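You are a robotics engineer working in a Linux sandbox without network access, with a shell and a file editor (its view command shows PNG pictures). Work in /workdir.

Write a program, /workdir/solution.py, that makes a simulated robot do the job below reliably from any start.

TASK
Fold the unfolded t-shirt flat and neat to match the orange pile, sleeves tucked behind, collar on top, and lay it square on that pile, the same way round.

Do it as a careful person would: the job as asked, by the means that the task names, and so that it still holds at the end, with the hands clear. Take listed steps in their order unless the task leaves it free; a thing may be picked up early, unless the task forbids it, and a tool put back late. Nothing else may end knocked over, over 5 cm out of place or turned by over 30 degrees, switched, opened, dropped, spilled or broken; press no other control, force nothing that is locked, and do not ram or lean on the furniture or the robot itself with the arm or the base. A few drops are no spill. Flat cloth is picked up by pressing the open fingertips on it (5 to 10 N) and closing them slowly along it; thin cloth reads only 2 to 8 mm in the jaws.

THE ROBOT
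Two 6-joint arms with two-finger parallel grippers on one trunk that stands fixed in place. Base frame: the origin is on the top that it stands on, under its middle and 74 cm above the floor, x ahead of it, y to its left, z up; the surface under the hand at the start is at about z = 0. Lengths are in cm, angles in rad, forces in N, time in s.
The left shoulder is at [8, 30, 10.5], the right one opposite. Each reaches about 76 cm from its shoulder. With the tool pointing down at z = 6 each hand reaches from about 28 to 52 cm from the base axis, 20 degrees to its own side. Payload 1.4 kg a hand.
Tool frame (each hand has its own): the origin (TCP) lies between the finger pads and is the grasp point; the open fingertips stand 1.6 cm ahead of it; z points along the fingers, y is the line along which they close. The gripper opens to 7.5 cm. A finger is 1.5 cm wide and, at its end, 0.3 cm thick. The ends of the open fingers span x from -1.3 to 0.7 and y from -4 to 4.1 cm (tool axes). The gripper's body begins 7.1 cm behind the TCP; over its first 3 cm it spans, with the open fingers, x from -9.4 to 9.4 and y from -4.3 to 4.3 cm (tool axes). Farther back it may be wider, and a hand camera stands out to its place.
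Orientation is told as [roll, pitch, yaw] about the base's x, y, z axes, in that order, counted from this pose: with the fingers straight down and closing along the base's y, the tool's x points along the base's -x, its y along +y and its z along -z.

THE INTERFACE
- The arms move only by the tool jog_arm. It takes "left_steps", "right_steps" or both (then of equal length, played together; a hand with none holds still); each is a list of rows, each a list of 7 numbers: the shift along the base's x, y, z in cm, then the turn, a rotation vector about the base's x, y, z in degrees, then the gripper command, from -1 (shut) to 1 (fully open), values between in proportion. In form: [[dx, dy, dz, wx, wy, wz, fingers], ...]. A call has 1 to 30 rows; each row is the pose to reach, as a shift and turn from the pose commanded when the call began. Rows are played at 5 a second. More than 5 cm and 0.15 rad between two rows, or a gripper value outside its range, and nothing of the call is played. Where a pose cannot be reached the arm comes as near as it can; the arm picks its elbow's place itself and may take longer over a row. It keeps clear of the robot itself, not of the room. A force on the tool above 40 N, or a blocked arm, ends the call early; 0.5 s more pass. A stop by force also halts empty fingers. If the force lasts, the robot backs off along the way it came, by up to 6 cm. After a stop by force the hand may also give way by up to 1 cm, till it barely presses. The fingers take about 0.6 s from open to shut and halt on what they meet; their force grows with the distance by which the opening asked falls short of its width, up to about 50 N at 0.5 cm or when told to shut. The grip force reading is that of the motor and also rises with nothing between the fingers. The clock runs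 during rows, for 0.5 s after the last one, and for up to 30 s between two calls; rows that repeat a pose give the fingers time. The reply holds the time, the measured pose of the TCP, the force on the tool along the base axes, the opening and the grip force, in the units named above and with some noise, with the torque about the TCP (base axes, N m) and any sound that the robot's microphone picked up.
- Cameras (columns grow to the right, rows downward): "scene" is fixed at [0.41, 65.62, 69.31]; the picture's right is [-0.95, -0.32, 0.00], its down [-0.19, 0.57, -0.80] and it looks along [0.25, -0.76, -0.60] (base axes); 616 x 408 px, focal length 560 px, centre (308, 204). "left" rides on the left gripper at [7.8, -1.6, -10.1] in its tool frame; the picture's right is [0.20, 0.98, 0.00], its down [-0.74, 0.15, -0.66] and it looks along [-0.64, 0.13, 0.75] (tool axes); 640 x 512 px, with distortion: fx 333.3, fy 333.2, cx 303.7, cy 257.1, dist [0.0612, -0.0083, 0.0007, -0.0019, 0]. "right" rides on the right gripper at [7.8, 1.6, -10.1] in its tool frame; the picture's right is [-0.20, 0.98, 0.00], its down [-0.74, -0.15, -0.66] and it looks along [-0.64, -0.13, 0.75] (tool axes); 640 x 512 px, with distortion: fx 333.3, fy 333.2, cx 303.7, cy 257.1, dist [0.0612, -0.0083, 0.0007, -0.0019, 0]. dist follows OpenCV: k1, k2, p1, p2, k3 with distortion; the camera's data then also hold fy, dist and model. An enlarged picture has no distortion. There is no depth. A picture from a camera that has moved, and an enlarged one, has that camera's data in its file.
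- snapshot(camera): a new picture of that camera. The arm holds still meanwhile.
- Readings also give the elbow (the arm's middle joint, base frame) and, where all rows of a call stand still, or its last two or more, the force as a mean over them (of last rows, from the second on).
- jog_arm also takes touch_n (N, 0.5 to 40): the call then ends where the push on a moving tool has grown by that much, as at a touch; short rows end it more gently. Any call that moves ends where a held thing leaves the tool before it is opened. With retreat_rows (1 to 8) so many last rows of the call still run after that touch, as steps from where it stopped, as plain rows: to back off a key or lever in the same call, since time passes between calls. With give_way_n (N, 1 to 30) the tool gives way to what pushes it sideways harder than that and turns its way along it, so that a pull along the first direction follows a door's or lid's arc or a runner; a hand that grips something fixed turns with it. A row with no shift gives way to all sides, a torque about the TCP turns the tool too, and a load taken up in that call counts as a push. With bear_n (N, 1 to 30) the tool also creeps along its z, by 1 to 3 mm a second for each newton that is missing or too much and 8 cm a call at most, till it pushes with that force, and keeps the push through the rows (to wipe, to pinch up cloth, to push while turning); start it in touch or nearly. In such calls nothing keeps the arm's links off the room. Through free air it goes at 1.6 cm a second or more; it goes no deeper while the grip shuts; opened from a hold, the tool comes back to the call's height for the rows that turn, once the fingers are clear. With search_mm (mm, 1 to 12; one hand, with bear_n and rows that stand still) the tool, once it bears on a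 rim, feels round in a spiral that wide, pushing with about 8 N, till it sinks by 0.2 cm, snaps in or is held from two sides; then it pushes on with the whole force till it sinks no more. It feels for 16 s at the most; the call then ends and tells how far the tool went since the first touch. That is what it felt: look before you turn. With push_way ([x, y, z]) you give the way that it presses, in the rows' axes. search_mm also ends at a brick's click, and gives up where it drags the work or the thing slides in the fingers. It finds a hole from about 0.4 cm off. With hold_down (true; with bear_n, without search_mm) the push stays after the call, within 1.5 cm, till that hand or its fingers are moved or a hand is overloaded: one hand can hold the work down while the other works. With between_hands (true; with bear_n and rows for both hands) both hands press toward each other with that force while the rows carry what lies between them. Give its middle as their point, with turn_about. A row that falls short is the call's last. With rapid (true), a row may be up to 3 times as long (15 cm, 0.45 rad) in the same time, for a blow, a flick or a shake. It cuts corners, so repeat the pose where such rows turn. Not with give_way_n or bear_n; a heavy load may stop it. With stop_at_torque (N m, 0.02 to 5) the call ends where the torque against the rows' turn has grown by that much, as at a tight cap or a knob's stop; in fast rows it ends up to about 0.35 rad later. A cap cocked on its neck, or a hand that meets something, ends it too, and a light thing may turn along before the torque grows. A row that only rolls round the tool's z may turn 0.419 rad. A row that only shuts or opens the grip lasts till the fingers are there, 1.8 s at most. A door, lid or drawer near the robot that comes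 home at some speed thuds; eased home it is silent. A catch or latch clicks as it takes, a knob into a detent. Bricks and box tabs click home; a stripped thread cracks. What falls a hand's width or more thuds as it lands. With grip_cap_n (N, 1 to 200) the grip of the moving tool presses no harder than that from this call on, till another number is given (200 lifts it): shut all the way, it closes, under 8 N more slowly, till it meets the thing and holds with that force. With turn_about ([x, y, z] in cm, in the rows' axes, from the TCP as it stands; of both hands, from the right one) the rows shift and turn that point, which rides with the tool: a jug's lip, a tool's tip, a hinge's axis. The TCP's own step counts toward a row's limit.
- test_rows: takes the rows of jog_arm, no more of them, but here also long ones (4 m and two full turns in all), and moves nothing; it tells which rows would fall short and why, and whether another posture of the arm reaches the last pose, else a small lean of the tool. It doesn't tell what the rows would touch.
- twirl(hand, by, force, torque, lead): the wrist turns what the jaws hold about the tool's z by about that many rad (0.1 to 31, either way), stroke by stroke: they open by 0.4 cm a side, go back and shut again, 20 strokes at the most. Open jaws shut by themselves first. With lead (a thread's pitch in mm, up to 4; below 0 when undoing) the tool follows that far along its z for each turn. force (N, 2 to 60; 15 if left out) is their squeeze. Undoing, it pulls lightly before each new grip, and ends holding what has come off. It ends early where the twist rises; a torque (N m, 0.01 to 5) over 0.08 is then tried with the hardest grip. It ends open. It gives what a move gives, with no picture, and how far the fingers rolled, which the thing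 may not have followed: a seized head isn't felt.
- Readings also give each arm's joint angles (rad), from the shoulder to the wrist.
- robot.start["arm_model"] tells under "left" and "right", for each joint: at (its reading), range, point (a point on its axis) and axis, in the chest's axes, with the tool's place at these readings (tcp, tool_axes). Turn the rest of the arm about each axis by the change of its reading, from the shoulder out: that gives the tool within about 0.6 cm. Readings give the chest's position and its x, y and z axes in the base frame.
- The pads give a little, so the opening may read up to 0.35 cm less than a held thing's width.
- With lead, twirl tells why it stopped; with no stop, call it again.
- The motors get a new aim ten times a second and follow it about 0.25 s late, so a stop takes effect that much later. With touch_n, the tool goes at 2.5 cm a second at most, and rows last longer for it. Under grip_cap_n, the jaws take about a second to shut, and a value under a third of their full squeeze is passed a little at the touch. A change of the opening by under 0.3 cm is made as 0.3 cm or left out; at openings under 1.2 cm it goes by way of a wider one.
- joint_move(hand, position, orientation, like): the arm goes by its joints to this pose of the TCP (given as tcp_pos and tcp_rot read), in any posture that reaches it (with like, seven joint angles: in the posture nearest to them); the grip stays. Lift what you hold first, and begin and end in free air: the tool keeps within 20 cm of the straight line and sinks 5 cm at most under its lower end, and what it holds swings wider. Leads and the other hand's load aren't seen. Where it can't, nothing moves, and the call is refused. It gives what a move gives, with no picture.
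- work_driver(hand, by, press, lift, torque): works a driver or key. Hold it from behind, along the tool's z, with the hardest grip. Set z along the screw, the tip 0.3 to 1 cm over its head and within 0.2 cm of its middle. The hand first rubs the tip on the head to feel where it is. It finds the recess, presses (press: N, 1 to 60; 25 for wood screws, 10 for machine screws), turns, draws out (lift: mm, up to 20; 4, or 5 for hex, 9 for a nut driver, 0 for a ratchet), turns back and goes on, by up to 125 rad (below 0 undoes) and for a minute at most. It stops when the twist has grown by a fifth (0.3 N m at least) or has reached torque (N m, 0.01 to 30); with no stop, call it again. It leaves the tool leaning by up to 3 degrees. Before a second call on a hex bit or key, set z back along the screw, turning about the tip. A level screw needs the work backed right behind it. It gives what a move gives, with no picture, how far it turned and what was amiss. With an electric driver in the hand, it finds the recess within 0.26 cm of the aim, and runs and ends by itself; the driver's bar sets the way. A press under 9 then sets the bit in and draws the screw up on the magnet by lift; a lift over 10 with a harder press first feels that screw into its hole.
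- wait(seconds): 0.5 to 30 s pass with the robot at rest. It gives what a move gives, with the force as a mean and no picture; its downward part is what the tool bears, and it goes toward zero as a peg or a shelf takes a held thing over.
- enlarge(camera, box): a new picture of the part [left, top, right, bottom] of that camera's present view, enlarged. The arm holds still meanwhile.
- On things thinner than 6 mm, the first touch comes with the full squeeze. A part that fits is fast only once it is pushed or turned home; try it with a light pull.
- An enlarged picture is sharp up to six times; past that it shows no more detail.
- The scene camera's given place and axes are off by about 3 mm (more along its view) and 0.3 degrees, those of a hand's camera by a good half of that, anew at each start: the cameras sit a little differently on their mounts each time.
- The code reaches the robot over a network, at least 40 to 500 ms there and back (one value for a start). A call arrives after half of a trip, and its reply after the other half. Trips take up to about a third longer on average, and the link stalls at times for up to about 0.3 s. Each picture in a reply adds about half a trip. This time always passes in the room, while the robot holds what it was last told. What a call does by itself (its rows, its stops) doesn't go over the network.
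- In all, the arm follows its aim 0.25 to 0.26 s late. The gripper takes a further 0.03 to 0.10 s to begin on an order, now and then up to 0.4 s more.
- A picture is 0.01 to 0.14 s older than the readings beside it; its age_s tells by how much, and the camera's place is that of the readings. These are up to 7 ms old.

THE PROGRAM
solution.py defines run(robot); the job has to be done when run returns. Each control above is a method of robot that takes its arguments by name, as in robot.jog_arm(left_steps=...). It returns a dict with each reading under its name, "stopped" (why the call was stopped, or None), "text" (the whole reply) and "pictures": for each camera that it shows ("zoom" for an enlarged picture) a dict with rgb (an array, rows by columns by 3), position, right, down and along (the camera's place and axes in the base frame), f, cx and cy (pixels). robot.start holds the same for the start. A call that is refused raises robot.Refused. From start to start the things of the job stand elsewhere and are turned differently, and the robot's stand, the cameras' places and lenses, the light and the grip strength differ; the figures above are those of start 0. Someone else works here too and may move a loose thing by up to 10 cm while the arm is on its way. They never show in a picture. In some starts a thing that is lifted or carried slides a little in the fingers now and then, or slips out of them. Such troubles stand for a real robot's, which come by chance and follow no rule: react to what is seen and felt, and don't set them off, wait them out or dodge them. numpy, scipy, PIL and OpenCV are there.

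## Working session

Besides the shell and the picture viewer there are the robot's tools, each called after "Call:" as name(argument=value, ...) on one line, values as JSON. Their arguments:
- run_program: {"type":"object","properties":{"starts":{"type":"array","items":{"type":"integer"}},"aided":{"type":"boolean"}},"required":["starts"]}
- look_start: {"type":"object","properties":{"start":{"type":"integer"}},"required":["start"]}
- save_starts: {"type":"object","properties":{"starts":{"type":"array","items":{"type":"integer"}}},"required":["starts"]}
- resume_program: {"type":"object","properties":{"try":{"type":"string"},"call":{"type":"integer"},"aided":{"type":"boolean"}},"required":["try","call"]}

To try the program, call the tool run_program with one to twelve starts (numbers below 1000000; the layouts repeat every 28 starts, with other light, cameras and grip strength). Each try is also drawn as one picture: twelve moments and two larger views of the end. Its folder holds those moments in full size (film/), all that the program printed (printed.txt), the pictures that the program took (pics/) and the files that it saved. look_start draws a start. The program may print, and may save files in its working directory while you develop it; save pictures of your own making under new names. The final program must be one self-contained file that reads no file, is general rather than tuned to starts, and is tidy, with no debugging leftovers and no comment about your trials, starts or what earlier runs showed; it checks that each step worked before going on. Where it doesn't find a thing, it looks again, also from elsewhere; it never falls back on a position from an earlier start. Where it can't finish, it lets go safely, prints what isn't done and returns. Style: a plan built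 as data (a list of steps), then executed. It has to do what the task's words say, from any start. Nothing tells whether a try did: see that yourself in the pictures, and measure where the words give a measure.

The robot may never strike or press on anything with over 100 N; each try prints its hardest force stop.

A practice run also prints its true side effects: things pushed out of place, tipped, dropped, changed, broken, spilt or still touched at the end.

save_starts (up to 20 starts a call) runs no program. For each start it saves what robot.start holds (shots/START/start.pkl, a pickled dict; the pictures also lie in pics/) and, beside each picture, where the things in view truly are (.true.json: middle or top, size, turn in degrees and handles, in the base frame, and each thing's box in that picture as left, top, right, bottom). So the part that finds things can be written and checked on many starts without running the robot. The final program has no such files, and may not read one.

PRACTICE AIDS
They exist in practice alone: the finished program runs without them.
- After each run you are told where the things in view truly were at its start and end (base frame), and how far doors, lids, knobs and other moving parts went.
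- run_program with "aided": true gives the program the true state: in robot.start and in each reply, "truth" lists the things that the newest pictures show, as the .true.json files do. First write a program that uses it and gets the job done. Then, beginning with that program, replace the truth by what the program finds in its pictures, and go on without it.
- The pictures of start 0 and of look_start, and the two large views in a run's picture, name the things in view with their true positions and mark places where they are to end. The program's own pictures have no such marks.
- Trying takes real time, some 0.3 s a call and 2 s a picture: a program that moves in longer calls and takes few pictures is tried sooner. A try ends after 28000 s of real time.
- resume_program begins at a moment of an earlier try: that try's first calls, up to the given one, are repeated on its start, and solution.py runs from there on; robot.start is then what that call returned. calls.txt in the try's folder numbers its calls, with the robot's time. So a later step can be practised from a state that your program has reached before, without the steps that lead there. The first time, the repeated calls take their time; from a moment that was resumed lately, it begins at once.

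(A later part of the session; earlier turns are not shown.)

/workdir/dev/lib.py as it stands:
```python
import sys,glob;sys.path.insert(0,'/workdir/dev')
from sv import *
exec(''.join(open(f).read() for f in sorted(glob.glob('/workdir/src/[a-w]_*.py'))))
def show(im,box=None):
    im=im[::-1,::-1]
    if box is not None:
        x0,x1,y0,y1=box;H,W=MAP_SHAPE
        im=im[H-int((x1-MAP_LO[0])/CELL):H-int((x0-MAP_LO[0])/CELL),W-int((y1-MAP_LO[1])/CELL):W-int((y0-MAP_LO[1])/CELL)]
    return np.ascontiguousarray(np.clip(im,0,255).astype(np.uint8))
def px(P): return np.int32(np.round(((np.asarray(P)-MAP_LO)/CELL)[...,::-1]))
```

```bash
cd /workdir; cat src/c_view.py
```

```text
# ------------------------------------------------------------------------------------------------ pictures

CAMERA_AT = np.array([7.8, -1.6, -11.7])    # the left hand's camera from the finger tips, and its right, down and along
CAMERA_AXES = np.array([[0.202, 0.979, 0.0], [-0.738, 0.152, -0.657], [-0.643, 0.133, 0.754]])
# Where the nearly shut left hand hides its own camera's view, in focal lengths from the picture's centre.
FINGERS = np.array([(-0.09, -0.21), (0.09, -0.21), (0.46, 0.24), (0.48, 0.44), (0.68, 0.5), (0.75, 0.9), (-0.75, 0.9),
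                    (-0.66, 0.5), (-0.53, 0.3), (-0.45, 0.17)])
LOOKING_GAP = 1.3
CELL, MAP_LO, MAP_SHAPE = 0.2, np.array([-8.0, -66.0]), (410, 850)
GRID = MAP_LO + CELL * np.stack(np.indices(MAP_SHAPE), -1)


def sample(image, xy, order=1):
    """Values of a map of the table at places in cm."""
    return map_coordinates(image, np.moveaxis((xy - MAP_LO) / CELL, -1, 0), order=order, mode="nearest")


def blur(image, cm):
    return cv2.GaussianBlur(image.astype(np.float32), (0, 0), cm / CELL)


def depth(mask):
    """How far each cell lies inside the mask, in cm."""
    return cv2.distanceTransform(mask.astype(np.uint8), cv2.DIST_L2, 5) * CELL


def grown(mask, cm):
    return depth(~mask) <= cm if cm > 0 else depth(mask) > -cm


def blobs(mask, least):
    """The connected parts of a mask with at least that many square cm, largest first."""
    _, labels, stats, _ = cv2.connectedComponentsWithStats(mask.astype(np.uint8))
    order = 1 + np.argsort(-stats[1:, 4])
    return [labels == i for i in order if stats[i, 4] * CELL ** 2 >= least]


class Picture:
    """A picture, its colours sorted into table, orange cloth and the rest, and the place of its camera."""

    def __init__(self, data, arm=None, q=None):
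        self.data, self.arm, self.q = data, arm, q
        self.rgb = cv2.GaussianBlur(data["rgb"].astype(np.float32), (0, 0), 0.8) + 2
        red, yellow = (np.log(self.rgb[..., i] / self.rgb[..., i + 1]) for i in (0, 1))
        light = self.rgb[..., 0]
        woody = (np.abs(red - 0.22) < 0.14) & (np.abs(yellow - 0.37) < 0.13) & (light > 70)
        hue = [np.median(c[woody]) for c in (red, yellow, light)] if woody.sum() > 3000 else (0.22, 0.36, 160.0)
        self.wood = (np.abs(red - hue[0]) < 0.09) & (np.abs(yellow - hue[1] - 0.03) < 0.12) & (light > 0.5 * hue[2])
        self.orange = np.clip(0.5 + (red - hue[0] - 0.2) / 0.4, 0, 1) * (yellow > 0.12 + 0.3 * red) * (light > 35)
        self.clear = np.ones(light.shape, np.uint8)
        if arm:
            cv2.fillPoly(self.clear, [np.int32((FINGERS * [SIDE[arm.h], 1]) * data["f"] + [data["cx"], data["cy"]])], 0)
        self.light = np.log(self.rgb.mean(2))
        self.place(arm.error if arm else np.zeros(6))

    def placings(self, errors):
        """The camera's place and axes for rows of errors: of the arm that carries it, or else of its mount."""
        eye, read = self.data["position"], np.array([self.data[k] for k in ("right", "down", "along")])
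        if not self.arm:
            return eye + errors[:, 3:], read @ Rot.from_rotvec(errors[:, :3]).as_matrix()
        tip, R = self.arm.read_pose(self.q)
        tips, turn = self.arm.pose(self.q, errors)
        return tips + turn @ (R.T @ (eye - tip)), read @ R @ turn.transpose(0, 2, 1)

    def place(self, error):
        self.error = error
        self.eye, self.axes = (a[0] for a in self.placings(error[None]))

    def hide(self, balls, radii):
        """Marks the parts of the picture that these balls of the arms hide."""
        for u, v, ahead, r in zip(*self.pixels(balls), (balls - self.eye) @ self.axes[2], radii):
            if ahead > 2 * r and u != -9:
                cv2.circle(self.clear, (int(u), int(v)), int(self.data["f"] * (r + 1.5) / ahead), 0, -1)

    def rays(self, xy):
        return (np.c_[xy, np.zeros(len(xy))] - self.eye) @ self.axes.T

    def landings(self, rays, errors):
        """Where rays of the camera meet the table, for each row of errors."""
        eye, frame = self.placings(errors)
        d = rays @ frame
        return eye[:, None, :2] - d[..., :2] * eye[:, None, 2:] / np.minimum(d[..., 2:], -1)

    def pixels(self, points):
        d = (points - self.eye).astype(np.float32) @ self.axes.T.astype(np.float32)
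        x, y = (d[..., i] / np.maximum(d[..., 2], 1e-2) for i in (0, 1))
        k1, k2, p1, p2, _ = map(float, self.data.get("dist", np.zeros(5)))
        r = np.minimum(x * x + y * y, 3)
        s = 1 + r * (k1 + k2 * r)
        u = self.data["cx"] + self.data["f"] * (x * s + 2 * p1 * x * y + p2 * (r + 2 * x * x))
        v = self.data["cy"] + self.data.get("fy", self.data["f"]) * (y * s + 2 * p2 * x * y + p1 * (r + 2 * y * y))
        return np.where(r < 3, u, -9).astype(np.float32), np.where(r < 3, v, -9).astype(np.float32)

    def from_above(self, *layers, z=0.0):
        """The layers as maps of the level plane at height z."""
        u, v = self.pixels(np.dstack([GRID, np.full(MAP_SHAPE, z)]))
        return [cv2.remap(layer.astype(np.float32), u, v, cv2.INTER_LINEAR) for layer in layers]

    def grain(self):
        """The grain of the wood as a map, and where it shows."""
        light, wood = self.from_above(self.light, self.wood)
        wood = grown(wood > 0.9, -0.6) & (length(GRID - self.eye[:2]) < 2.2 * self.eye[2])
        fine, broad = (blur(light * wood, cm) / (blur(wood, cm) + 1e-6) for cm in (0.2, 0.9))
        wood = grown(wood, -0.5)
        return np.clip(fine - broad, -0.06, 0.06) * wood, wood

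    @cached_property
    def spots(self):
        """Rays to spots of bare table, in no order, and the grain there."""
        grain, wood = self.grain()
        some = np.random.default_rng(0).permutation(np.count_nonzero(wood))[::5]
        return self.rays(GRID[wood][some]), grain[wood][some]


class Grain:
    """A map of the table's grain. Laying a hand's pictures onto it tells where that hand truly is."""

    def __init__(self, pictures):
        self.total, self.count = np.zeros(MAP_SHAPE, np.float32), np.zeros(MAP_SHAPE, np.float32)
        self.rng = np.random.default_rng(1)
        for picture in pictures:
            self.add(picture)

    def add(self, picture):
        grain, wood = picture.grain()
        self.total += grain
        self.count += wood
        self.mean, self.known = self.total / np.maximum(self.count, 1), np.minimum(self.count, 1)

    def overlap(self, picture):
        rays, grain = picture.spots
        inside = sample(self.known, picture.landings(rays, picture.error[None])[0], 0) > 0
        return rays[inside], grain[inside]

    def fit(self, pictures, around, spread, tries):
        """The error of the arm, within `spread` of `around`, that lays the pictures best; also how well."""
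        spots = [(p, *self.overlap(p)) for p in pictures]
        spots = [s for s in spots if len(s[1]) > 500]
        if not spots:
            return around, 0.0

        def compare(x, n, order=1):
            n //= len(spots)
            places = np.concatenate([p.landings(rays[:n], around + x @ spread) for p, rays, _ in spots], 1)
            seen = np.concatenate([grain[:n] for _, _, grain in spots])
            return sample(self.mean, places, order), seen * sample(self.known, places, order)

        def likeness(x, n, order=1):
            a, b = compare(x, n, order)
            return (a * b).sum(1) / np.sqrt((a * a).sum(1) * (b * b).sum(1) + 1e-9)

        def misfit(x):
            return np.c_[np.subtract(*compare(x, 3000)) / 0.04, x]

        guesses = np.r_[np.zeros((1, len(spread))), self.rng.standard_normal((tries, len(spread)))]
        rough = np.concatenate([likeness(g, 700, 0) for g in np.array_split(guesses, 1 + tries // 500)])
        fits = np.array([descend(misfit, g) for g in guesses[np.argsort(-rough)[:1 + tries // 500]]])
        scores = likeness(fits, 3000)
        return around + fits[np.argmax(scores)] @ spread, float(scores.max())

    def align(self, picture, wide=1.0):
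        """Corrects the place of one picture; False if it does not lie well on the map."""
        picture.place(picture.arm.error)
        error, score = self.fit([picture], picture.arm.error, POSTURE_ERROR * wide, int(300 * wide ** 2))
        if score > 0.8:
            picture.place(error)
        return score > 0.8


POSTURE_ERROR = np.diag([0.004, 0.004, 0.005, 0.008, 0.008, 0.008, 0.25, 0.25, 0.25, 0, 0, 0])[:9]
MOUNT_ERROR = np.array([0.005, 0.005, 0.005, 0.4, 0.4, 0.4])


def descend(misfit, x, rounds=8):
    """Least squares by Gauss-Newton steps; `misfit` takes rows of unknowns."""
    for _ in range(rounds):
        r = misfit(x + np.r_[np.zeros((1, len(x))), 0.02 * np.eye(len(x))])
        J = (r[1:] - r[0]) / 0.02
        x = x - np.linalg.solve(J @ J.T, J @ r[0])
    return x


def arm_error_spread(arm):
    """How the errors of an arm are spread: several degrees at the wrist, but under a cm at the finger tips."""
    q = np.array([0, 0.6, 1.3, 1.24, 0, 0])
    sizes = np.r_[np.radians([1.2, 1.4, 1.4, 3.0, 2.4, 3.2]), 0.25, 0.2, 0.25, 0.5, 0.35, 0.35]
    moves = (arm.pose(q, np.diag(sizes) * 0.01)[0] - arm.read_pose(q)[0]) / 0.01 / [1.0, 0.6, 0.6]
    return np.linalg.cholesky(np.linalg.inv(np.eye(ERRORS) + moves @ moves.T)).T * sizes


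def calibrate(arms, scenes, pictures):
    """Finds the errors of both arms and of the scene camera from pictures of the table. Returns the grain's map."""
    spread, grain = arm_error_spread(arms[0]), Grain(scenes)
    own = {arm: slice(6 + i * ERRORS, 6 + (i + 1) * ERRORS) for i, arm in enumerate(arms)}
    for arm in arms:
        taken = [p for p in pictures if p.arm is arm]
        seeds = [np.zeros(ERRORS)] + [grain.fit([p], np.zeros(ERRORS), spread, 1500)[0] for p in taken]
        arm.error = max((grain.fit(taken, seed, 0.5 * spread, 1000) for seed in seeds), key=lambda fit: fit[1])[0]
    for wide in (2.0, 1.5, 1.0):
        ties = [(p, grain.overlap(p)[0][:40]) for p in pictures if grain.align(p, wide)]
        if min(sum(p.arm is arm for p, _ in ties) for arm in arms) < 2:
            raise Trouble("the hands' pictures do not match the scene camera's")
        ties = [(p, rays, scenes[0].rays(p.landings(rays, p.error[None])[0])) for p, rays in ties]

        def misfit(x):
            apart = [p.landings(rays, x[:, own[p.arm]] @ spread)
                     - scenes[0].landings(seen, x[:, :6] * MOUNT_ERROR) for p, rays, seen in ties]
            apart = [d.reshape(len(x), -1) / max(0.5, 1.6 * np.sqrt(np.mean(d[0] ** 2))) for d in apart]
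            return np.concatenate(apart + [x], 1)

        x = descend(misfit, np.zeros(6 + 2 * ERRORS))
        for arm in arms:
            arm.error = x[own[arm]] @ spread
        for scene in scenes:
            scene.place(x[:6] * MOUNT_ERROR)
        grain = Grain(scenes)
    for picture in sorted(pictures, key=lambda p: -len(grain.overlap(p)[0])):
        if grain.align(picture) or len(grain.overlap(picture)[0]) <= 500:
            grain.add(picture)
    return grain


def view_posture(arms, h, places, side=None):
    """A posture from which the hand's camera sees as many of the places on the table as steeply as may be."""
    arm, others, mirror = arms.arm[h], arms.balls(OTHER[h]), np.array([1, SIDE[h], 1])
    points = np.c_[places, np.zeros(len(places))][arms.rng.permutation(len(places))[:80]]
    window = np.zeros((200, 200), np.uint8)
    window[27:173, 13:187] = 1
    cv2.fillPoly(window, [np.int32(100 + 100 * FINGERS * mirror[1::-1])], 0)
    window = 1 / (1 + np.exp(-(depth(window > 0) - depth(window == 0)) / CELL / 2 + 2))
    found = []
    for sign in (1, 0, -1) if side is None else (side,):
        mean = np.array([np.radians(bearing(places.mean(0) - arm.foot[:2])), 0, 1.3, 1.4, -0.4 * sign, 1.5 * sign])
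        spread = np.array([0.5, 0.3, 0.4, 0.2, 0.4, 0.4])
        for _ in range(10):
            Q = np.clip(mean + spread * arms.rng.standard_normal((300, 6)), Q_LO + 0.08, Q_HI - 0.08)
            Q[:, 1] = np.maximum(Q[:, 1], -0.35)
            tip, R = arm.pose(Q)
            rays = points - (tip + R @ (CAMERA_AT * mirror))[:, None]
            d = rays @ R @ (CAMERA_AXES * mirror).T
            u, v = np.clip(100 + 100 * d[..., :2] / np.maximum(d[..., 2:], 1), 0, 199).astype(int).transpose(2, 0, 1)
            slant = length(rays[..., :2]) / np.maximum(-rays[..., 2], 1)
            cost = -100 * (window[v, u] * np.exp(-0.5 * slant ** 2)).mean(1) + 0.5 * length(Q - arms.joints(h))
            cost += 5 * (np.maximum(0, 18 - tip[:, 2]) + arms.crowding(arm.balls(Q), others))
            order = np.argsort(cost)[:25]
            mean, spread = Q[order].mean(0), Q[order].std(0) * 1.3 + 1e-3
        found.append((cost[order[0]], Q[order[0]]))
    return min(found, key=lambda f: f[0])[1]
```

```bash
cd /workdir; cat src/d_table.py src/e_shirt.py; cat dev/kv.py dev/kp.py
```

```text
# ------------------------------------------------------------------------------------------------ the table

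PILE_HEIGHT = 4.2
FOLDED = np.array([21.4, 18.4])             # the length and width of a shirt on the pile
# For each picture of the survey: the hand, the middle and size of what it looks at, and the side that its camera is on.
SURVEY = [(LEFT, (52, 55), (30, 56), None), (LEFT, (22, 62), (34, 44), None), (RIGHT, (50, 0), (30, 50), 0),
          (RIGHT, (50, 5), (30, 36), 1), (RIGHT, (50, 0), (30, 36), -1), (RIGHT, (46, -2), None, 0),
          (RIGHT, (22, -14), (28, 50), None), (LEFT, (22, 48), (32, 40), None), (LEFT, (26, 12), (30, 50), None),
          (LEFT, (50, 10), (30, 50), 0), (LEFT, (48, 5), (30, 36), 1), (LEFT, (48, 15), (30, 36), -1),
          (LEFT, (46, 12), None, 0), (LEFT, (46, 12), None, 1), (LEFT, (46, 12), None, -1)]


def filled(polygon):
    """The cells inside a polygon."""
    corners = np.int32(np.round((polygon - MAP_LO)[:, ::-1] / CELL * 16))
    return cv2.fillPoly(np.zeros(MAP_SHAPE, np.uint8), [corners], 1, shift=4) > 0


def outline(mask):
    contours = cv2.findContours(mask.astype(np.uint8), cv2.RETR_EXTERNAL, cv2.CHAIN_APPROX_NONE)[0]
    return MAP_LO + CELL * max(contours, key=len)[:, 0, ::-1]


def area(mask):
    return np.count_nonzero(mask) * CELL ** 2


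class Box:
    """A rectangle on the table: its middle, the bearing of its length, and its length and width."""

    def __init__(self, middle, heading, size):
        self.middle, self.heading, self.size = np.asarray(middle, float), heading, np.asarray(size, float)

    @classmethod
    def around(cls, mask, toward):
        """The box whose sides fit the mask's outline best, headed as nearly as may be to the bearing `toward`."""
        edge = outline(mask)

        def sides(heading):
            points = spun(edge, -heading)
            lo, hi = np.percentile(points, [6, 94], axis=0)
            return np.minimum(np.minimum(np.abs(points - lo), np.abs(points - hi)).min(1), 1.0).mean(), heading, lo, hi

        _, heading, lo, hi = min((sides(toward + turn) for turn in np.arange(-45, 45, 0.5)), key=lambda s: s[0])
        return cls(spun((lo + hi) / 2, heading), heading, hi - lo)

    def outside(self, points):
        """Places given along and across the box, in the base frame."""
        return self.middle + spun(points, self.heading)

    def inside(self, points):
        return spun(points - self.middle, -self.heading)

    def corners(self):
        return self.outside(np.array([(1, 1), (1, -1), (-1, -1), (-1, 1)]) * self.size / 2)

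    def cells(self, margin=0.0):
        return filled(Box(self.middle, self.heading, self.size + 2 * margin).corners())


class View:
    """The level plane at height z, put together from pictures; each place mostly from the one that sees it steepest."""

    def __init__(self, pictures, z=0.5):
        total, weight = 0.0, np.full(MAP_SHAPE, 1e-12)
        for p in pictures:
            colours, clear = p.from_above(np.dstack([p.data["rgb"], p.orange]), p.clear, z=z)
            w = np.minimum(depth(clear > 0.9), 3.0) * np.exp(-4 * (length(GRID - p.eye[:2]) / (p.eye[2] - z)) ** 2)
            total, weight = total + colours * w[..., None], weight + w
        self.rgb, self.seen = total[..., :3] / weight[..., None], weight > 0.015
        self.orange = (total[..., 3] / weight > 0.5) & self.seen
        self.cloth = grown(grown(binary_fill_holes(self.orange), -0.5), 0.5)
        self.print = self.cloth & ~self.orange & self.seen & (self.rgb[..., 1] > 0.7 * self.rgb[..., 0])


class Table:
    """Looks at the table with the hands' cameras, and keeps track of where it is bare and where the pile lies."""

    def __init__(self, arms):
        self.arms, self.grain, self.pile = arms, None, None
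        self.clearance = None                # how far each place lies from the things on the table

    def snapshot(self, h):
        arms = self.arms
        picture = Picture(arms.robot.snapshot(camera=h)["pictures"][h], arms.arm[h], arms.joints(h))
        if self.grain:
            self.grain.align(picture)
        picture.hide(np.r_[arms.balls(OTHER[h]), arms.balls(h)[:4]], np.r_[RADII, RADII[:4]])
        return picture

    def picture_from(self, h, q):
        self.arms.gap[h] = LOOKING_GAP
        self.arms.reach(h, q, hold=2)
        return self.snapshot(h)

    def survey(self):
        """Calibrates the arms, maps the bare table, and finds the pile. Returns where the shirt lies."""
        arms, pictures, scenes = self.arms, [], []
        self.grain = None
        for i, (h, middle, size, side) in enumerate(SURVEY):
            if size:
                q = view_posture(arms, h, GRID[Box(middle, 0, size).cells()], side)
            else:
                q = arms.solve(h, at(middle, 17), axes(90 + 80 * side + bearing(middle - FOOT[h][:2])))[0]
            pictures.append(self.picture_from(h, q))
            if h == RIGHT and SURVEY[i + 1][0] == LEFT:
                arms.park(RIGHT)
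            if i % 6 == 1 or i == len(SURVEY) - 1:
                scenes.append(Picture(arms.robot.snapshot(camera="scene")["pictures"]["scene"]))
        self.grain = calibrate([arms.arm[h] for h in HANDS], scenes, pictures)
        view = View(pictures, PILE_HEIGHT)
        found = sorted(blobs(view.cloth, 80)[:2], key=lambda b: area(b & view.print))
        if len(found) < 2:
            raise Trouble("the shirt and the pile are not both in sight")
        self.map_room(scenes + pictures, found[0])
        self.pile = Box.around(found[1], bearing(GRID[found[1]].mean(0) - GRID[found[1] & view.print].mean(0)))
        return GRID[found[0]].mean(0)

    def map_room(self, pictures, heap):
        bare = np.zeros(MAP_SHAPE, bool)
        for p in pictures:
            wood = p.from_above(p.wood)[0] > 0.9
            bare |= grown(grown(wood, -0.6), 0.6) & (length(GRID - p.eye[:2]) < 2 * p.eye[2])
        free = grown(grown(grown(bare & ~grown(heap, 2.0), 1.0), -6.0), 3.5)
        self.clearance = depth(free) - depth(~free)
        self.arms.room = lambda xy: np.maximum(sample(self.clearance, xy), 0)
        self.arms.walls = (np.percentile(GRID[free][:, 0], 99.5) - 1, np.percentile(GRID[free][:, 1], 0.5) - 2)

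    def find(self, guess, z, apart_from=None):
        """Takes pictures until the cloth that lies near the cells `guess` is wholly in them.

        Returns their view of the level z, the cloth's silhouette in it, and the pictures."""
        pictures, wanted = [], guess
        for _ in range(6):
            pictures.append(self.picture_from(LEFT, view_posture(self.arms, LEFT, GRID[wanted])))
            view = View(pictures, z)
            found = blobs(view.cloth if apart_from is None else view.cloth & ~apart_from, 80)
            found = [b for b in found if area(b & grown(guess, 4.0 * len(pictures))) > 40]
            wanted = (grown(found[0], 1.0) if found else grown(guess, 4.0 * len(pictures))) & ~view.seen
            if found and area(wanted) < 0.5:
                return view, found[0], pictures
            wanted = grown(wanted, 3.0) | (guess & ~view.seen) if wanted.any() else guess
        raise Trouble("the cloth that was looked for is not in sight")

    def find_shirt(self, guess, z=0.6):
        return self.find(guess, z, self.pile.cells(3.0))[:2]

    def find_stack(self, guess, height, apart_from=None):
        """A view of the top of a flat-sided stack, and the place that the stack takes."""
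        view, top, pictures = self.find(guess.cells(5.0), height, apart_from)
        foot = View(pictures, 0.0)
        return view, blobs(top & (foot.cloth | ~foot.seen), 0)[0]

    def find_pile(self):
        view, mask = self.find_stack(self.pile, PILE_HEIGHT)
        if area(view.print & mask) < 5:
            raise Trouble("the pile's print does not show")
        box = Box.around(mask, bearing(GRID[mask].mean(0) - GRID[view.print & mask].mean(0)))
        self.pile = Box(box.outside((0, -0.3)), box.heading + 1, box.size)

    @staticmethod
    def flaws(box, view, mask, slack=0.0):
        """In what a folded shirt with this silhouette is not neat."""
        emblem = box.inside(GRID[view.print & mask])
        shows = len(emblem) * CELL ** 2 > 12
        checks = {"size": (np.abs(box.size - FOLDED) < 2.4 + slack).all(),
                  "shape": area(mask & box.cells()) > 0.88 * box.size.prod()
                  and (np.abs(box.inside(outline(mask))) - box.size / 2).max() < 2.0,
                  "print": shows and abs(emblem[:, 1].mean()) < 2.5 and emblem[:, 0].mean() < 1}
        return [name for name, good in checks.items() if not good]

    def place(self, footprint, reaches, headings):
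        """The frame in which a footprint lies clearest of things, with each (hands, point, distance) within reach."""
        origins = GRID[100:390:5, 250:650:5].reshape(-1, 1, 2)
        options = []
        for heading in headings:
            clearance = sample(self.clearance, origins + spun(footprint, heading))
            cost = np.maximum(0, 4 - clearance.min(1)) ** 2 + 0.001 * (heading - np.mean(headings)) ** 2
            for hands, point, most in reaches:
                far = np.min([length(origins[:, 0] + spun(point, heading) - FOOT[h][:2]) for h in hands], 0)
                cost += np.maximum(0, far + 3 - most) ** 2 + np.maximum(0, 21 - far) ** 2
            options.append((cost.min(), Box(origins[np.argmin(cost), 0], heading, (0, 0))))
        return min(options, key=lambda o: o[0])[1]


# ------------------------------------------------------------------------------------------------ the shirt

# Half of the flat shirt's outline, along it from the collar and across it: neck, shoulder, sleeve, armpit and hem.
HALF = np.array([(1.5, 0), (1.1, 2.8), (0, 5.0), (4.5, 12.7), (10.0, 23.8), (17.3, 21.0), (16.5, 16.0), (42.5, 16.0),
                 (42.5, 0)])
PATTERN = np.r_[HALF, HALF[::-1] * [1, -1]]
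LENGTH = 42.5
DIAGONAL = 51.0                             # from a corner of the hem to the tip of the far sleeve
SHOULDER = np.array([5.4, 14.5])            # where a hand holds the top edge
PRINT = np.array([15.0, 0.0])
INSET = 1.2                                 # how far inside an edge it is pinched


def edge_points(first, last):
    """Points along the pattern's outline between two of its corners, on both sides, and their inward normals."""
    points, normals = [], []
    for a, b in zip(HALF[first:last], HALF[first + 1:last + 1]):
        n = int(length(b - a)) + 1
        points += [a + (b - a) * (i + 0.5) / n for i in range(n)]
        normals += [unit(bearing(b - a) - 90)] * n
    return tuple(np.array([v, np.array(v) * [1, -1]]) for v in (points, normals))


NECK, SHOULDERS, SLEEVES, SIDES, HEM = (edge_points(*ends) for ends in ((0, 2), (2, 3), (3, 6), (6, 7), (7, 8)))


class Shirt:
    """The shirt's silhouette, and the place where the pattern of the flat shirt fits it best, if told `near` a frame."""

    def __init__(self, view, mask, near=None):
        self.view, self.mask, self.edge = view, mask, outline(mask)
        self.inset = blur(depth(mask) - depth(~mask), 0.2)
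        inward = self.inward(self.edge[::4])
        poses = np.concatenate([np.c_[self.edge[::4], inward + turn] for turn in range(-40, 41, 8)])
        poses[:, :2] -= HALF[0, 0] * unit(poses[:, 2]).T
        if near:
            strays = length(poses[:, :2] - near.middle) / 12 + np.abs(wrap(poses[:, 2] - near.heading)) / 30
            poses = poses[np.argsort(strays)[:80]]
        rng = np.random.default_rng(0)
        for keep, spread in ((30, 0.8), (10, 0.5), (5, 0.3), (3, 0.15)):
            poses = poses[np.argsort(-self.likeness(poses))[:keep]]
            poses = np.r_[poses, poses.repeat(60, 0) + rng.standard_normal((60 * keep, 3)) * [1, 1, 4] * spread]
        best = poses[np.argmax(self.likeness(poses))]
        self.frame = Box(best[:2], wrap(best[2]), (0, 0))
        self.neck, self.shoulders, self.sleeves, self.sides, self.hem = (
            self.matches(part, best[None], 1.0)[0] for part in (NECK, SHOULDERS, SLEEVES, SIDES, HEM))
        self.face_up = area(view.print & mask & (length(GRID - self.frame.outside(PRINT)) < 9)) > 4
        self.is_open = area(mask) > 800 and min(self.neck) > 0.7 and min(self.shoulders) > 0.5

    def inward(self, points):
        slope = [sample(self.inset, points + d) - sample(self.inset, points - d) for d in 1.5 * np.eye(2)]
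        return np.degrees(np.arctan2(slope[1], slope[0]))

    def matches(self, part, poses, slack):
        """How well a part of the pattern's outline lies on the silhouette's, for each pose and either side."""
        c, s = unit(poses[:, 2])
        turn = np.array([[c, s], [-s, c]]).transpose(2, 0, 1)[:, None]
        on, within = (sample(self.inset, poses[:, None, None, :2] + p @ turn) for p in (part[0], part[0] + 1.5 * part[1]))
        return (np.exp(-0.5 * (on / slack) ** 2) * np.clip(within - on, 0, 1)).mean(2)

    def likeness(self, poses):
        weights = ((NECK, 1.5, 0.5), (SHOULDERS, 1.0, 0.7), (SLEEVES, 1.0, 1.0), (SIDES, 1.0, 1.0))
        return sum(weight * self.matches(part, poses, slack).mean(1) for part, weight, slack in weights)

    def grip(self, place, inward, inset=INSET):
        """Where, and closing which way, to pinch the edge that lies near a place of the pattern."""
        line = self.frame.outside(place + np.arange(-4, 4, 0.2)[:, None] * unit(inward))
        return line[np.argmin(np.abs(sample(self.inset, line) - inset))], self.frame.heading + inward

    def tip(self, point, inset=1.5):
        """Where, and closing which way, to pinch a tip of the silhouette."""
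        cells = GRID[self.mask]
        inward = bearing(cells[length(cells - point) < 4.0].mean(0) - point)
        return point + inset * unit(inward), inward

    def farthest(self, origin):
        return self.edge[np.argmax(length(self.edge - origin))]

    def corner(self, place):
        """The tip of the silhouette that lies near a place of the pattern."""
        off = length(self.edge - self.frame.outside(place))
        near = self.edge[off < off.min() + 6]
        return near[np.argmax(length(near - self.frame.outside((LENGTH - place[0], -place[1]))))]

    def span(self, level, axis=0):
        """Where the silhouette begins and ends on a line across the shirt or, with axis 1, along it."""
        steps = np.arange(-30, 55, 0.1)
        lines = np.stack(np.broadcast_arrays(level + np.array([[-1.0], [0.0], [1.0]]), steps)[::1 - 2 * axis], -1)
        inside = sample(self.inset, self.frame.outside(lines)).mean(0) > 0
        if not inside.any():
            raise Trouble("the shirt does not have its shape")
        return steps[inside][[0, -1]]
# sheet of kept views: kv.py run [cols] [width] [filter]
import sys;sys.path.insert(0,'/workdir/dev')
from lib import *
def load(f):
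    d=pickle.load(open(f,'rb'));d['rgb']=cv2.imdecode(d['rgb'],1)
    for k in ('mask','print'): d[k]=np.unpackbits(d[k])[:MAP_SHAPE[0]*MAP_SHAPE[1]].reshape(MAP_SHAPE)>0
    d['name']=f.split('/')[-2].replace('_start','/')+':'+f[-6:-4];return d
def draw(d,marks=True,box=None):
    im=d['rgb'].copy();t=d['truth'].get('orange t-shirt')
    if marks and t:
        for k,c in enumerate(t['own_corners']): cv2.circle(im,tuple(px(c[:2])),4,[(0,0,255),(0,200,255),(0,160,0),(150,255,0)][k],-1)
        cv2.circle(im,tuple(px(t['neck'][:2])),4,(255,255,255),-1)
    for P,c in d.get('lines',[]): cv2.polylines(im,[px(P)],False,c)
    if box is None:
        m=(GRID[d['mask']].min(0)+GRID[d['mask']].max(0))/2;x=np.clip(m[0],19,47);box=(x-26.5,x+26.5,m[1]-31,m[1]+31)
    return show(im,box)
if __name__=='__main__':
    F=sorted(f for r in sys.argv[1].split(',') for f in glob.glob(f'/workdir/runs/{r}*/view*.pkl'));D=[load(f) for f in F]
    if len(sys.argv)>4: D=[d for d in D if any(k in d['tag'] for k in sys.argv[4].split(','))]
    sheet([draw(d) for d in D],int(sys.argv[2]),int(sys.argv[3]),labels=[d['name'][4:]+' '+d['tag'] for d in D])
# kp.py cols width RUN:start:first-last ...  (bigger sheets, rotated upright, contrast raised)
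import sys;sys.path.insert(0,'/workdir/dev')
from kv import *
I=[];N=[]
for a in sys.argv[3:]:
    r,s,k=a.split(':');ks=[]
    for part in k.split(','):
        lo,_,hi=part.partition('-');ks+=range(int(lo),int(hi or lo)+1)
    for i in ks:
        f=f'/workdir/runs/{r}_start{s}/view{i:02d}.pkl'
        try: d=load(f)
        except FileNotFoundError: continue
        c=GRID[d['mask']];m=(c.min(0)+c.max(0))/2;h=max((c.max(0)-c.min(0)).max()/2+2.5,17);x=np.clip(m[0],h-7.8,73.8-h)
        g=d['rgb'].astype(np.float32);g=g*200/np.percentile(g[d['mask']][:,0],90);d['rgb']=np.uint8((g+.8*(g-blur(g,1.2))).clip(0,255))
        I.append(draw(d,True,(x-h,x+h,m[1]-h,m[1]+h)));N.append(d['name'][4:]+' '+d['tag'])
W=int(sys.argv[2]);sheet([cv2.resize(i,(W,W),interpolation=cv2.INTER_CUBIC) for i in I],int(sys.argv[1]),W,labels=N)
```

```bash
cd /workdir; for s in 31 34 36 37 39 40 42 43 44 46 47 52; do echo "== $s $(head -1 runs/053_start$s/log.txt)"; grep -E "^STEP|^TROUBLE|WOULD" runs/053_start$s/log.txt | sed -E 's/STEP //; s/ \(.*\) / /; s/TROUBLE [a-z_]+ Trouble/!!/; s/ line .*//' | tr '\n' ';' | sed 's/the shirt //g'; echo; done; python dev/kv.py 053 10 200 lay_flat
```

```text
== 31 SKIRT 31.0
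survey 0.0;take_out 79.9;draw_out 138.1;spread 174.5;lay_flat 221.6;fold_hem 268.0;fold_sleeve 291.4;fold_hem 314.0;fold_sleeve 338.6;check_strip 361.3;fold_in_half 361.3;!!('the pinch caught nothing');draw_out 394.5;spread 490.2;lay_flat 544.4;!!('does not lie open and face down');draw_out 587.0;spread 677.6;!!('did not fall open');draw_out 742.3;spread 795.8;!!('lies face up');draw_out 844.1;spread 899.2;lay_flat 939.8;!!('does not lie open and face down');
== 34 SKIRT 34.5
survey 0.0;take_out 84.1;draw_out 142.7;spread 232.2;lay_flat 300.1;!!('does not lie open and face down');draw_out 358.7;spread 419.9;lay_flat 483.8;!!('does not lie open and face down');draw_out 539.7;spread 664.7;!!('lies face up');draw_out 713.8;spread 764.2;lay_flat 807.0;!!('does not lie open and face down');
== 36 SKIRT 34.5
survey 0.0;take_out 79.8;draw_out 137.9;spread 216.3;lay_flat 268.0;!!('the pinch caught nothing');draw_out 314.5;spread 370.6;lay_flat 416.7;!!('the place to pinch is out of reach');draw_out 420.8;spread 478.8;!!('did not fall open');draw_out 523.3;spread 581.1;lay_flat 622.8;!!('does not lie open and face down');draw_out 728.0;spread 808.6;!!('did not fall open');draw_out 874.3;spread 913.3;!!('did not fall open');
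== 37 SKIRT 31.0
survey 0.0;take_out 80.4;draw_out 138.8;spread 285.7;lay_flat 325.0;!!('does not lie flat');draw_out 428.9;spread 475.9;lay_flat 525.7;fold_hem 583.0;fold_sleeve 610.7;fold_hem 640.3;fold_sleeve 661.3;check_strip 690.3;fold_in_half 690.3;check_pack 723.4;find_pile 726.4;stack 740.5;square_up 768.2;
== 39 SKIRT 31.0
survey 0.0;take_out 81.0;draw_out 139.4;spread 194.1;lay_flat 251.2;fold_hem 299.2;fold_sleeve 325.6;fold_hem 352.5;fold_sleeve 369.6;check_strip 389.4;   WOULD REJECT the folded sides are not straight;fold_in_half 389.4;check_pack 423.1;   WOULD REJECT the folded shirt is wrong in its shape;find_pile 426.3;stack 430.9;square_up 458.9;   WOULD REJECT on the pile is wrong in its place;
== 40 SKIRT 34.5
survey 0.0;take_out 78.2;draw_out 133.8;spread 223.8;!!('lies face up');draw_out 275.0;spread 326.4;lay_flat 366.2;fold_hem 411.5;fold_sleeve 441.6;fold_hem 469.4;fold_sleeve 494.2;check_strip 513.4;fold_in_half 513.4;check_pack 551.4;find_pile 554.6;stack 558.0;square_up 583.5;
== 42 SKIRT 31.0
survey 0.0;take_out 84.2;draw_out 143.0;spread 195.2;!!('did not fall open');draw_out 248.2;spread 290.5;lay_flat 348.4;!!('the pinch caught nothing');draw_out 389.8;spread 461.4;!!('did not fall open');draw_out 517.7;spread 577.0;lay_flat 619.3;fold_hem 659.9;fold_sleeve 696.9;fold_hem 725.2;fold_sleeve 760.6;check_strip 779.4;fold_in_half 779.4;check_pack 818.8;find_pile 822.1;stack 826.1;square_up 853.2;
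== 43 SKIRT 34.5
survey 0.0;take_out 88.2;draw_out 148.7;spread 236.0;!!('did not fall open');draw_out 283.0;spread 330.3;lay_flat 384.1;fold_hem 424.7;fold_sleeve 457.4;fold_hem 483.9;fold_sleeve 506.3;check_strip 527.8;fold_in_half 527.8;!!('the place to pinch is out of reach');draw_out 532.3;spread 606.2;!!('did not fall open');draw_out 669.4;spread 767.7;lay_flat 820.3;!!('does not lie open and face down');draw_out 873.6;spread 921.4;!!('lies face up');
== 44 SKIRT 31.0
survey 0.0;take_out 78.5;draw_out 138.3;spread 174.0;lay_flat 219.5;!!('does not lie open and face down');draw_out 270.2;spread 380.8;lay_flat 430.1;fold_hem 478.6;fold_sleeve 504.7;fold_hem 527.7;fold_sleeve 548.5;check_strip 567.4;fold_in_half 567.4;check_pack 599.7;   WOULD REJECT the folded shirt is wrong in its shape;find_pile 603.0;stack 614.4;square_up 642.3;   WOULD REJECT on the pile is wrong in its size and print and place;
== 46 SKIRT 34.5
survey 0.0;take_out 78.0;draw_out 137.3;spread 225.0;!!('did not fall open');draw_out 275.1;spread 321.0;lay_flat 375.4;fold_hem 424.7;fold_sleeve 450.1;fold_hem 479.1;fold_sleeve 497.1;check_strip 535.2;fold_in_half 535.2;check_pack 568.0;!!('the folded shirt is wrong in its shape and print');draw_out 576.4;spread 648.7;!!('lies face up');draw_out 689.4;spread 773.2;!!('lies face up');draw_out 814.7;spread 862.9;!!('did not fall open');
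== 47 SKIRT 31.0
survey 0.0;take_out 89.8;draw_out 149.7;spread 193.8;lay_flat 251.7;!!('the pinch caught nothing');draw_out 298.3;spread 429.1;!!('lies face up');draw_out 492.6;spread 602.0;!!('did not fall open');draw_out 655.3;spread 711.3;lay_flat 763.2;!!('the pinch caught nothing');draw_out 810.8;spread 870.6;lay_flat 914.8;!!('does not lie open and face down');
== 52 SKIRT 31.0
survey 0.0;take_out 85.0;draw_out 145.6;spread 191.5;lay_flat 236.4;fold_hem 277.2;fold_sleeve 307.7;fold_hem 333.3;fold_sleeve 360.2;check_strip 383.7;fold_in_half 383.7;!!('the place to pinch is out of reach');draw_out 388.4;spread 518.9;lay_flat 577.4;!!('the pinch caught nothing');draw_out 619.3;spread 665.9;!!('did not fall open');draw_out 715.0;spread 769.0;lay_flat 810.2;!!('does not lie flat');
```

View /tmp/m.png

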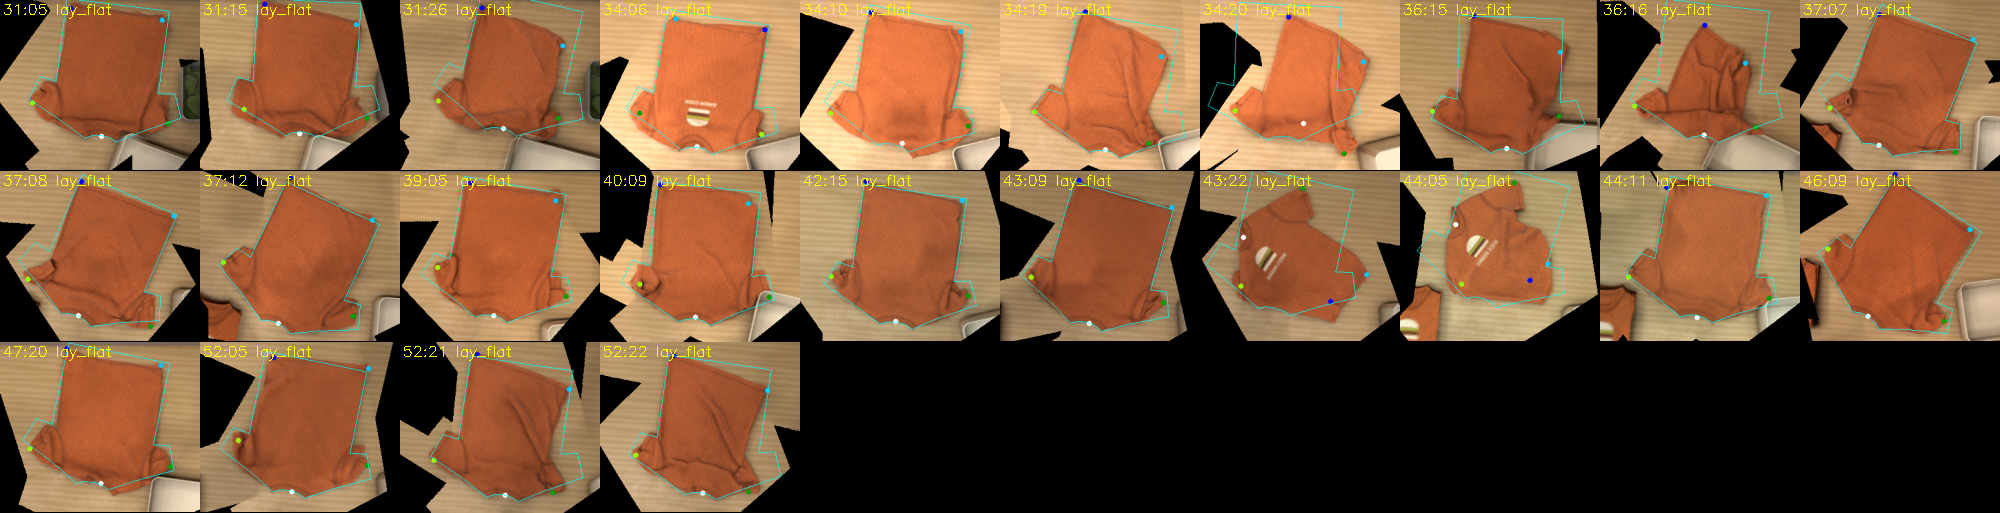

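```bash
cd /workdir; python dev/kp.py 6 330 053:31:14-15,25-26 053:34:5-6,9-10,18-20 053:36:14-16 053:43:21-22 053:44:4-5 053:47:19-20 053:52:20-22 053:37:6
```

```text
(no output)
```

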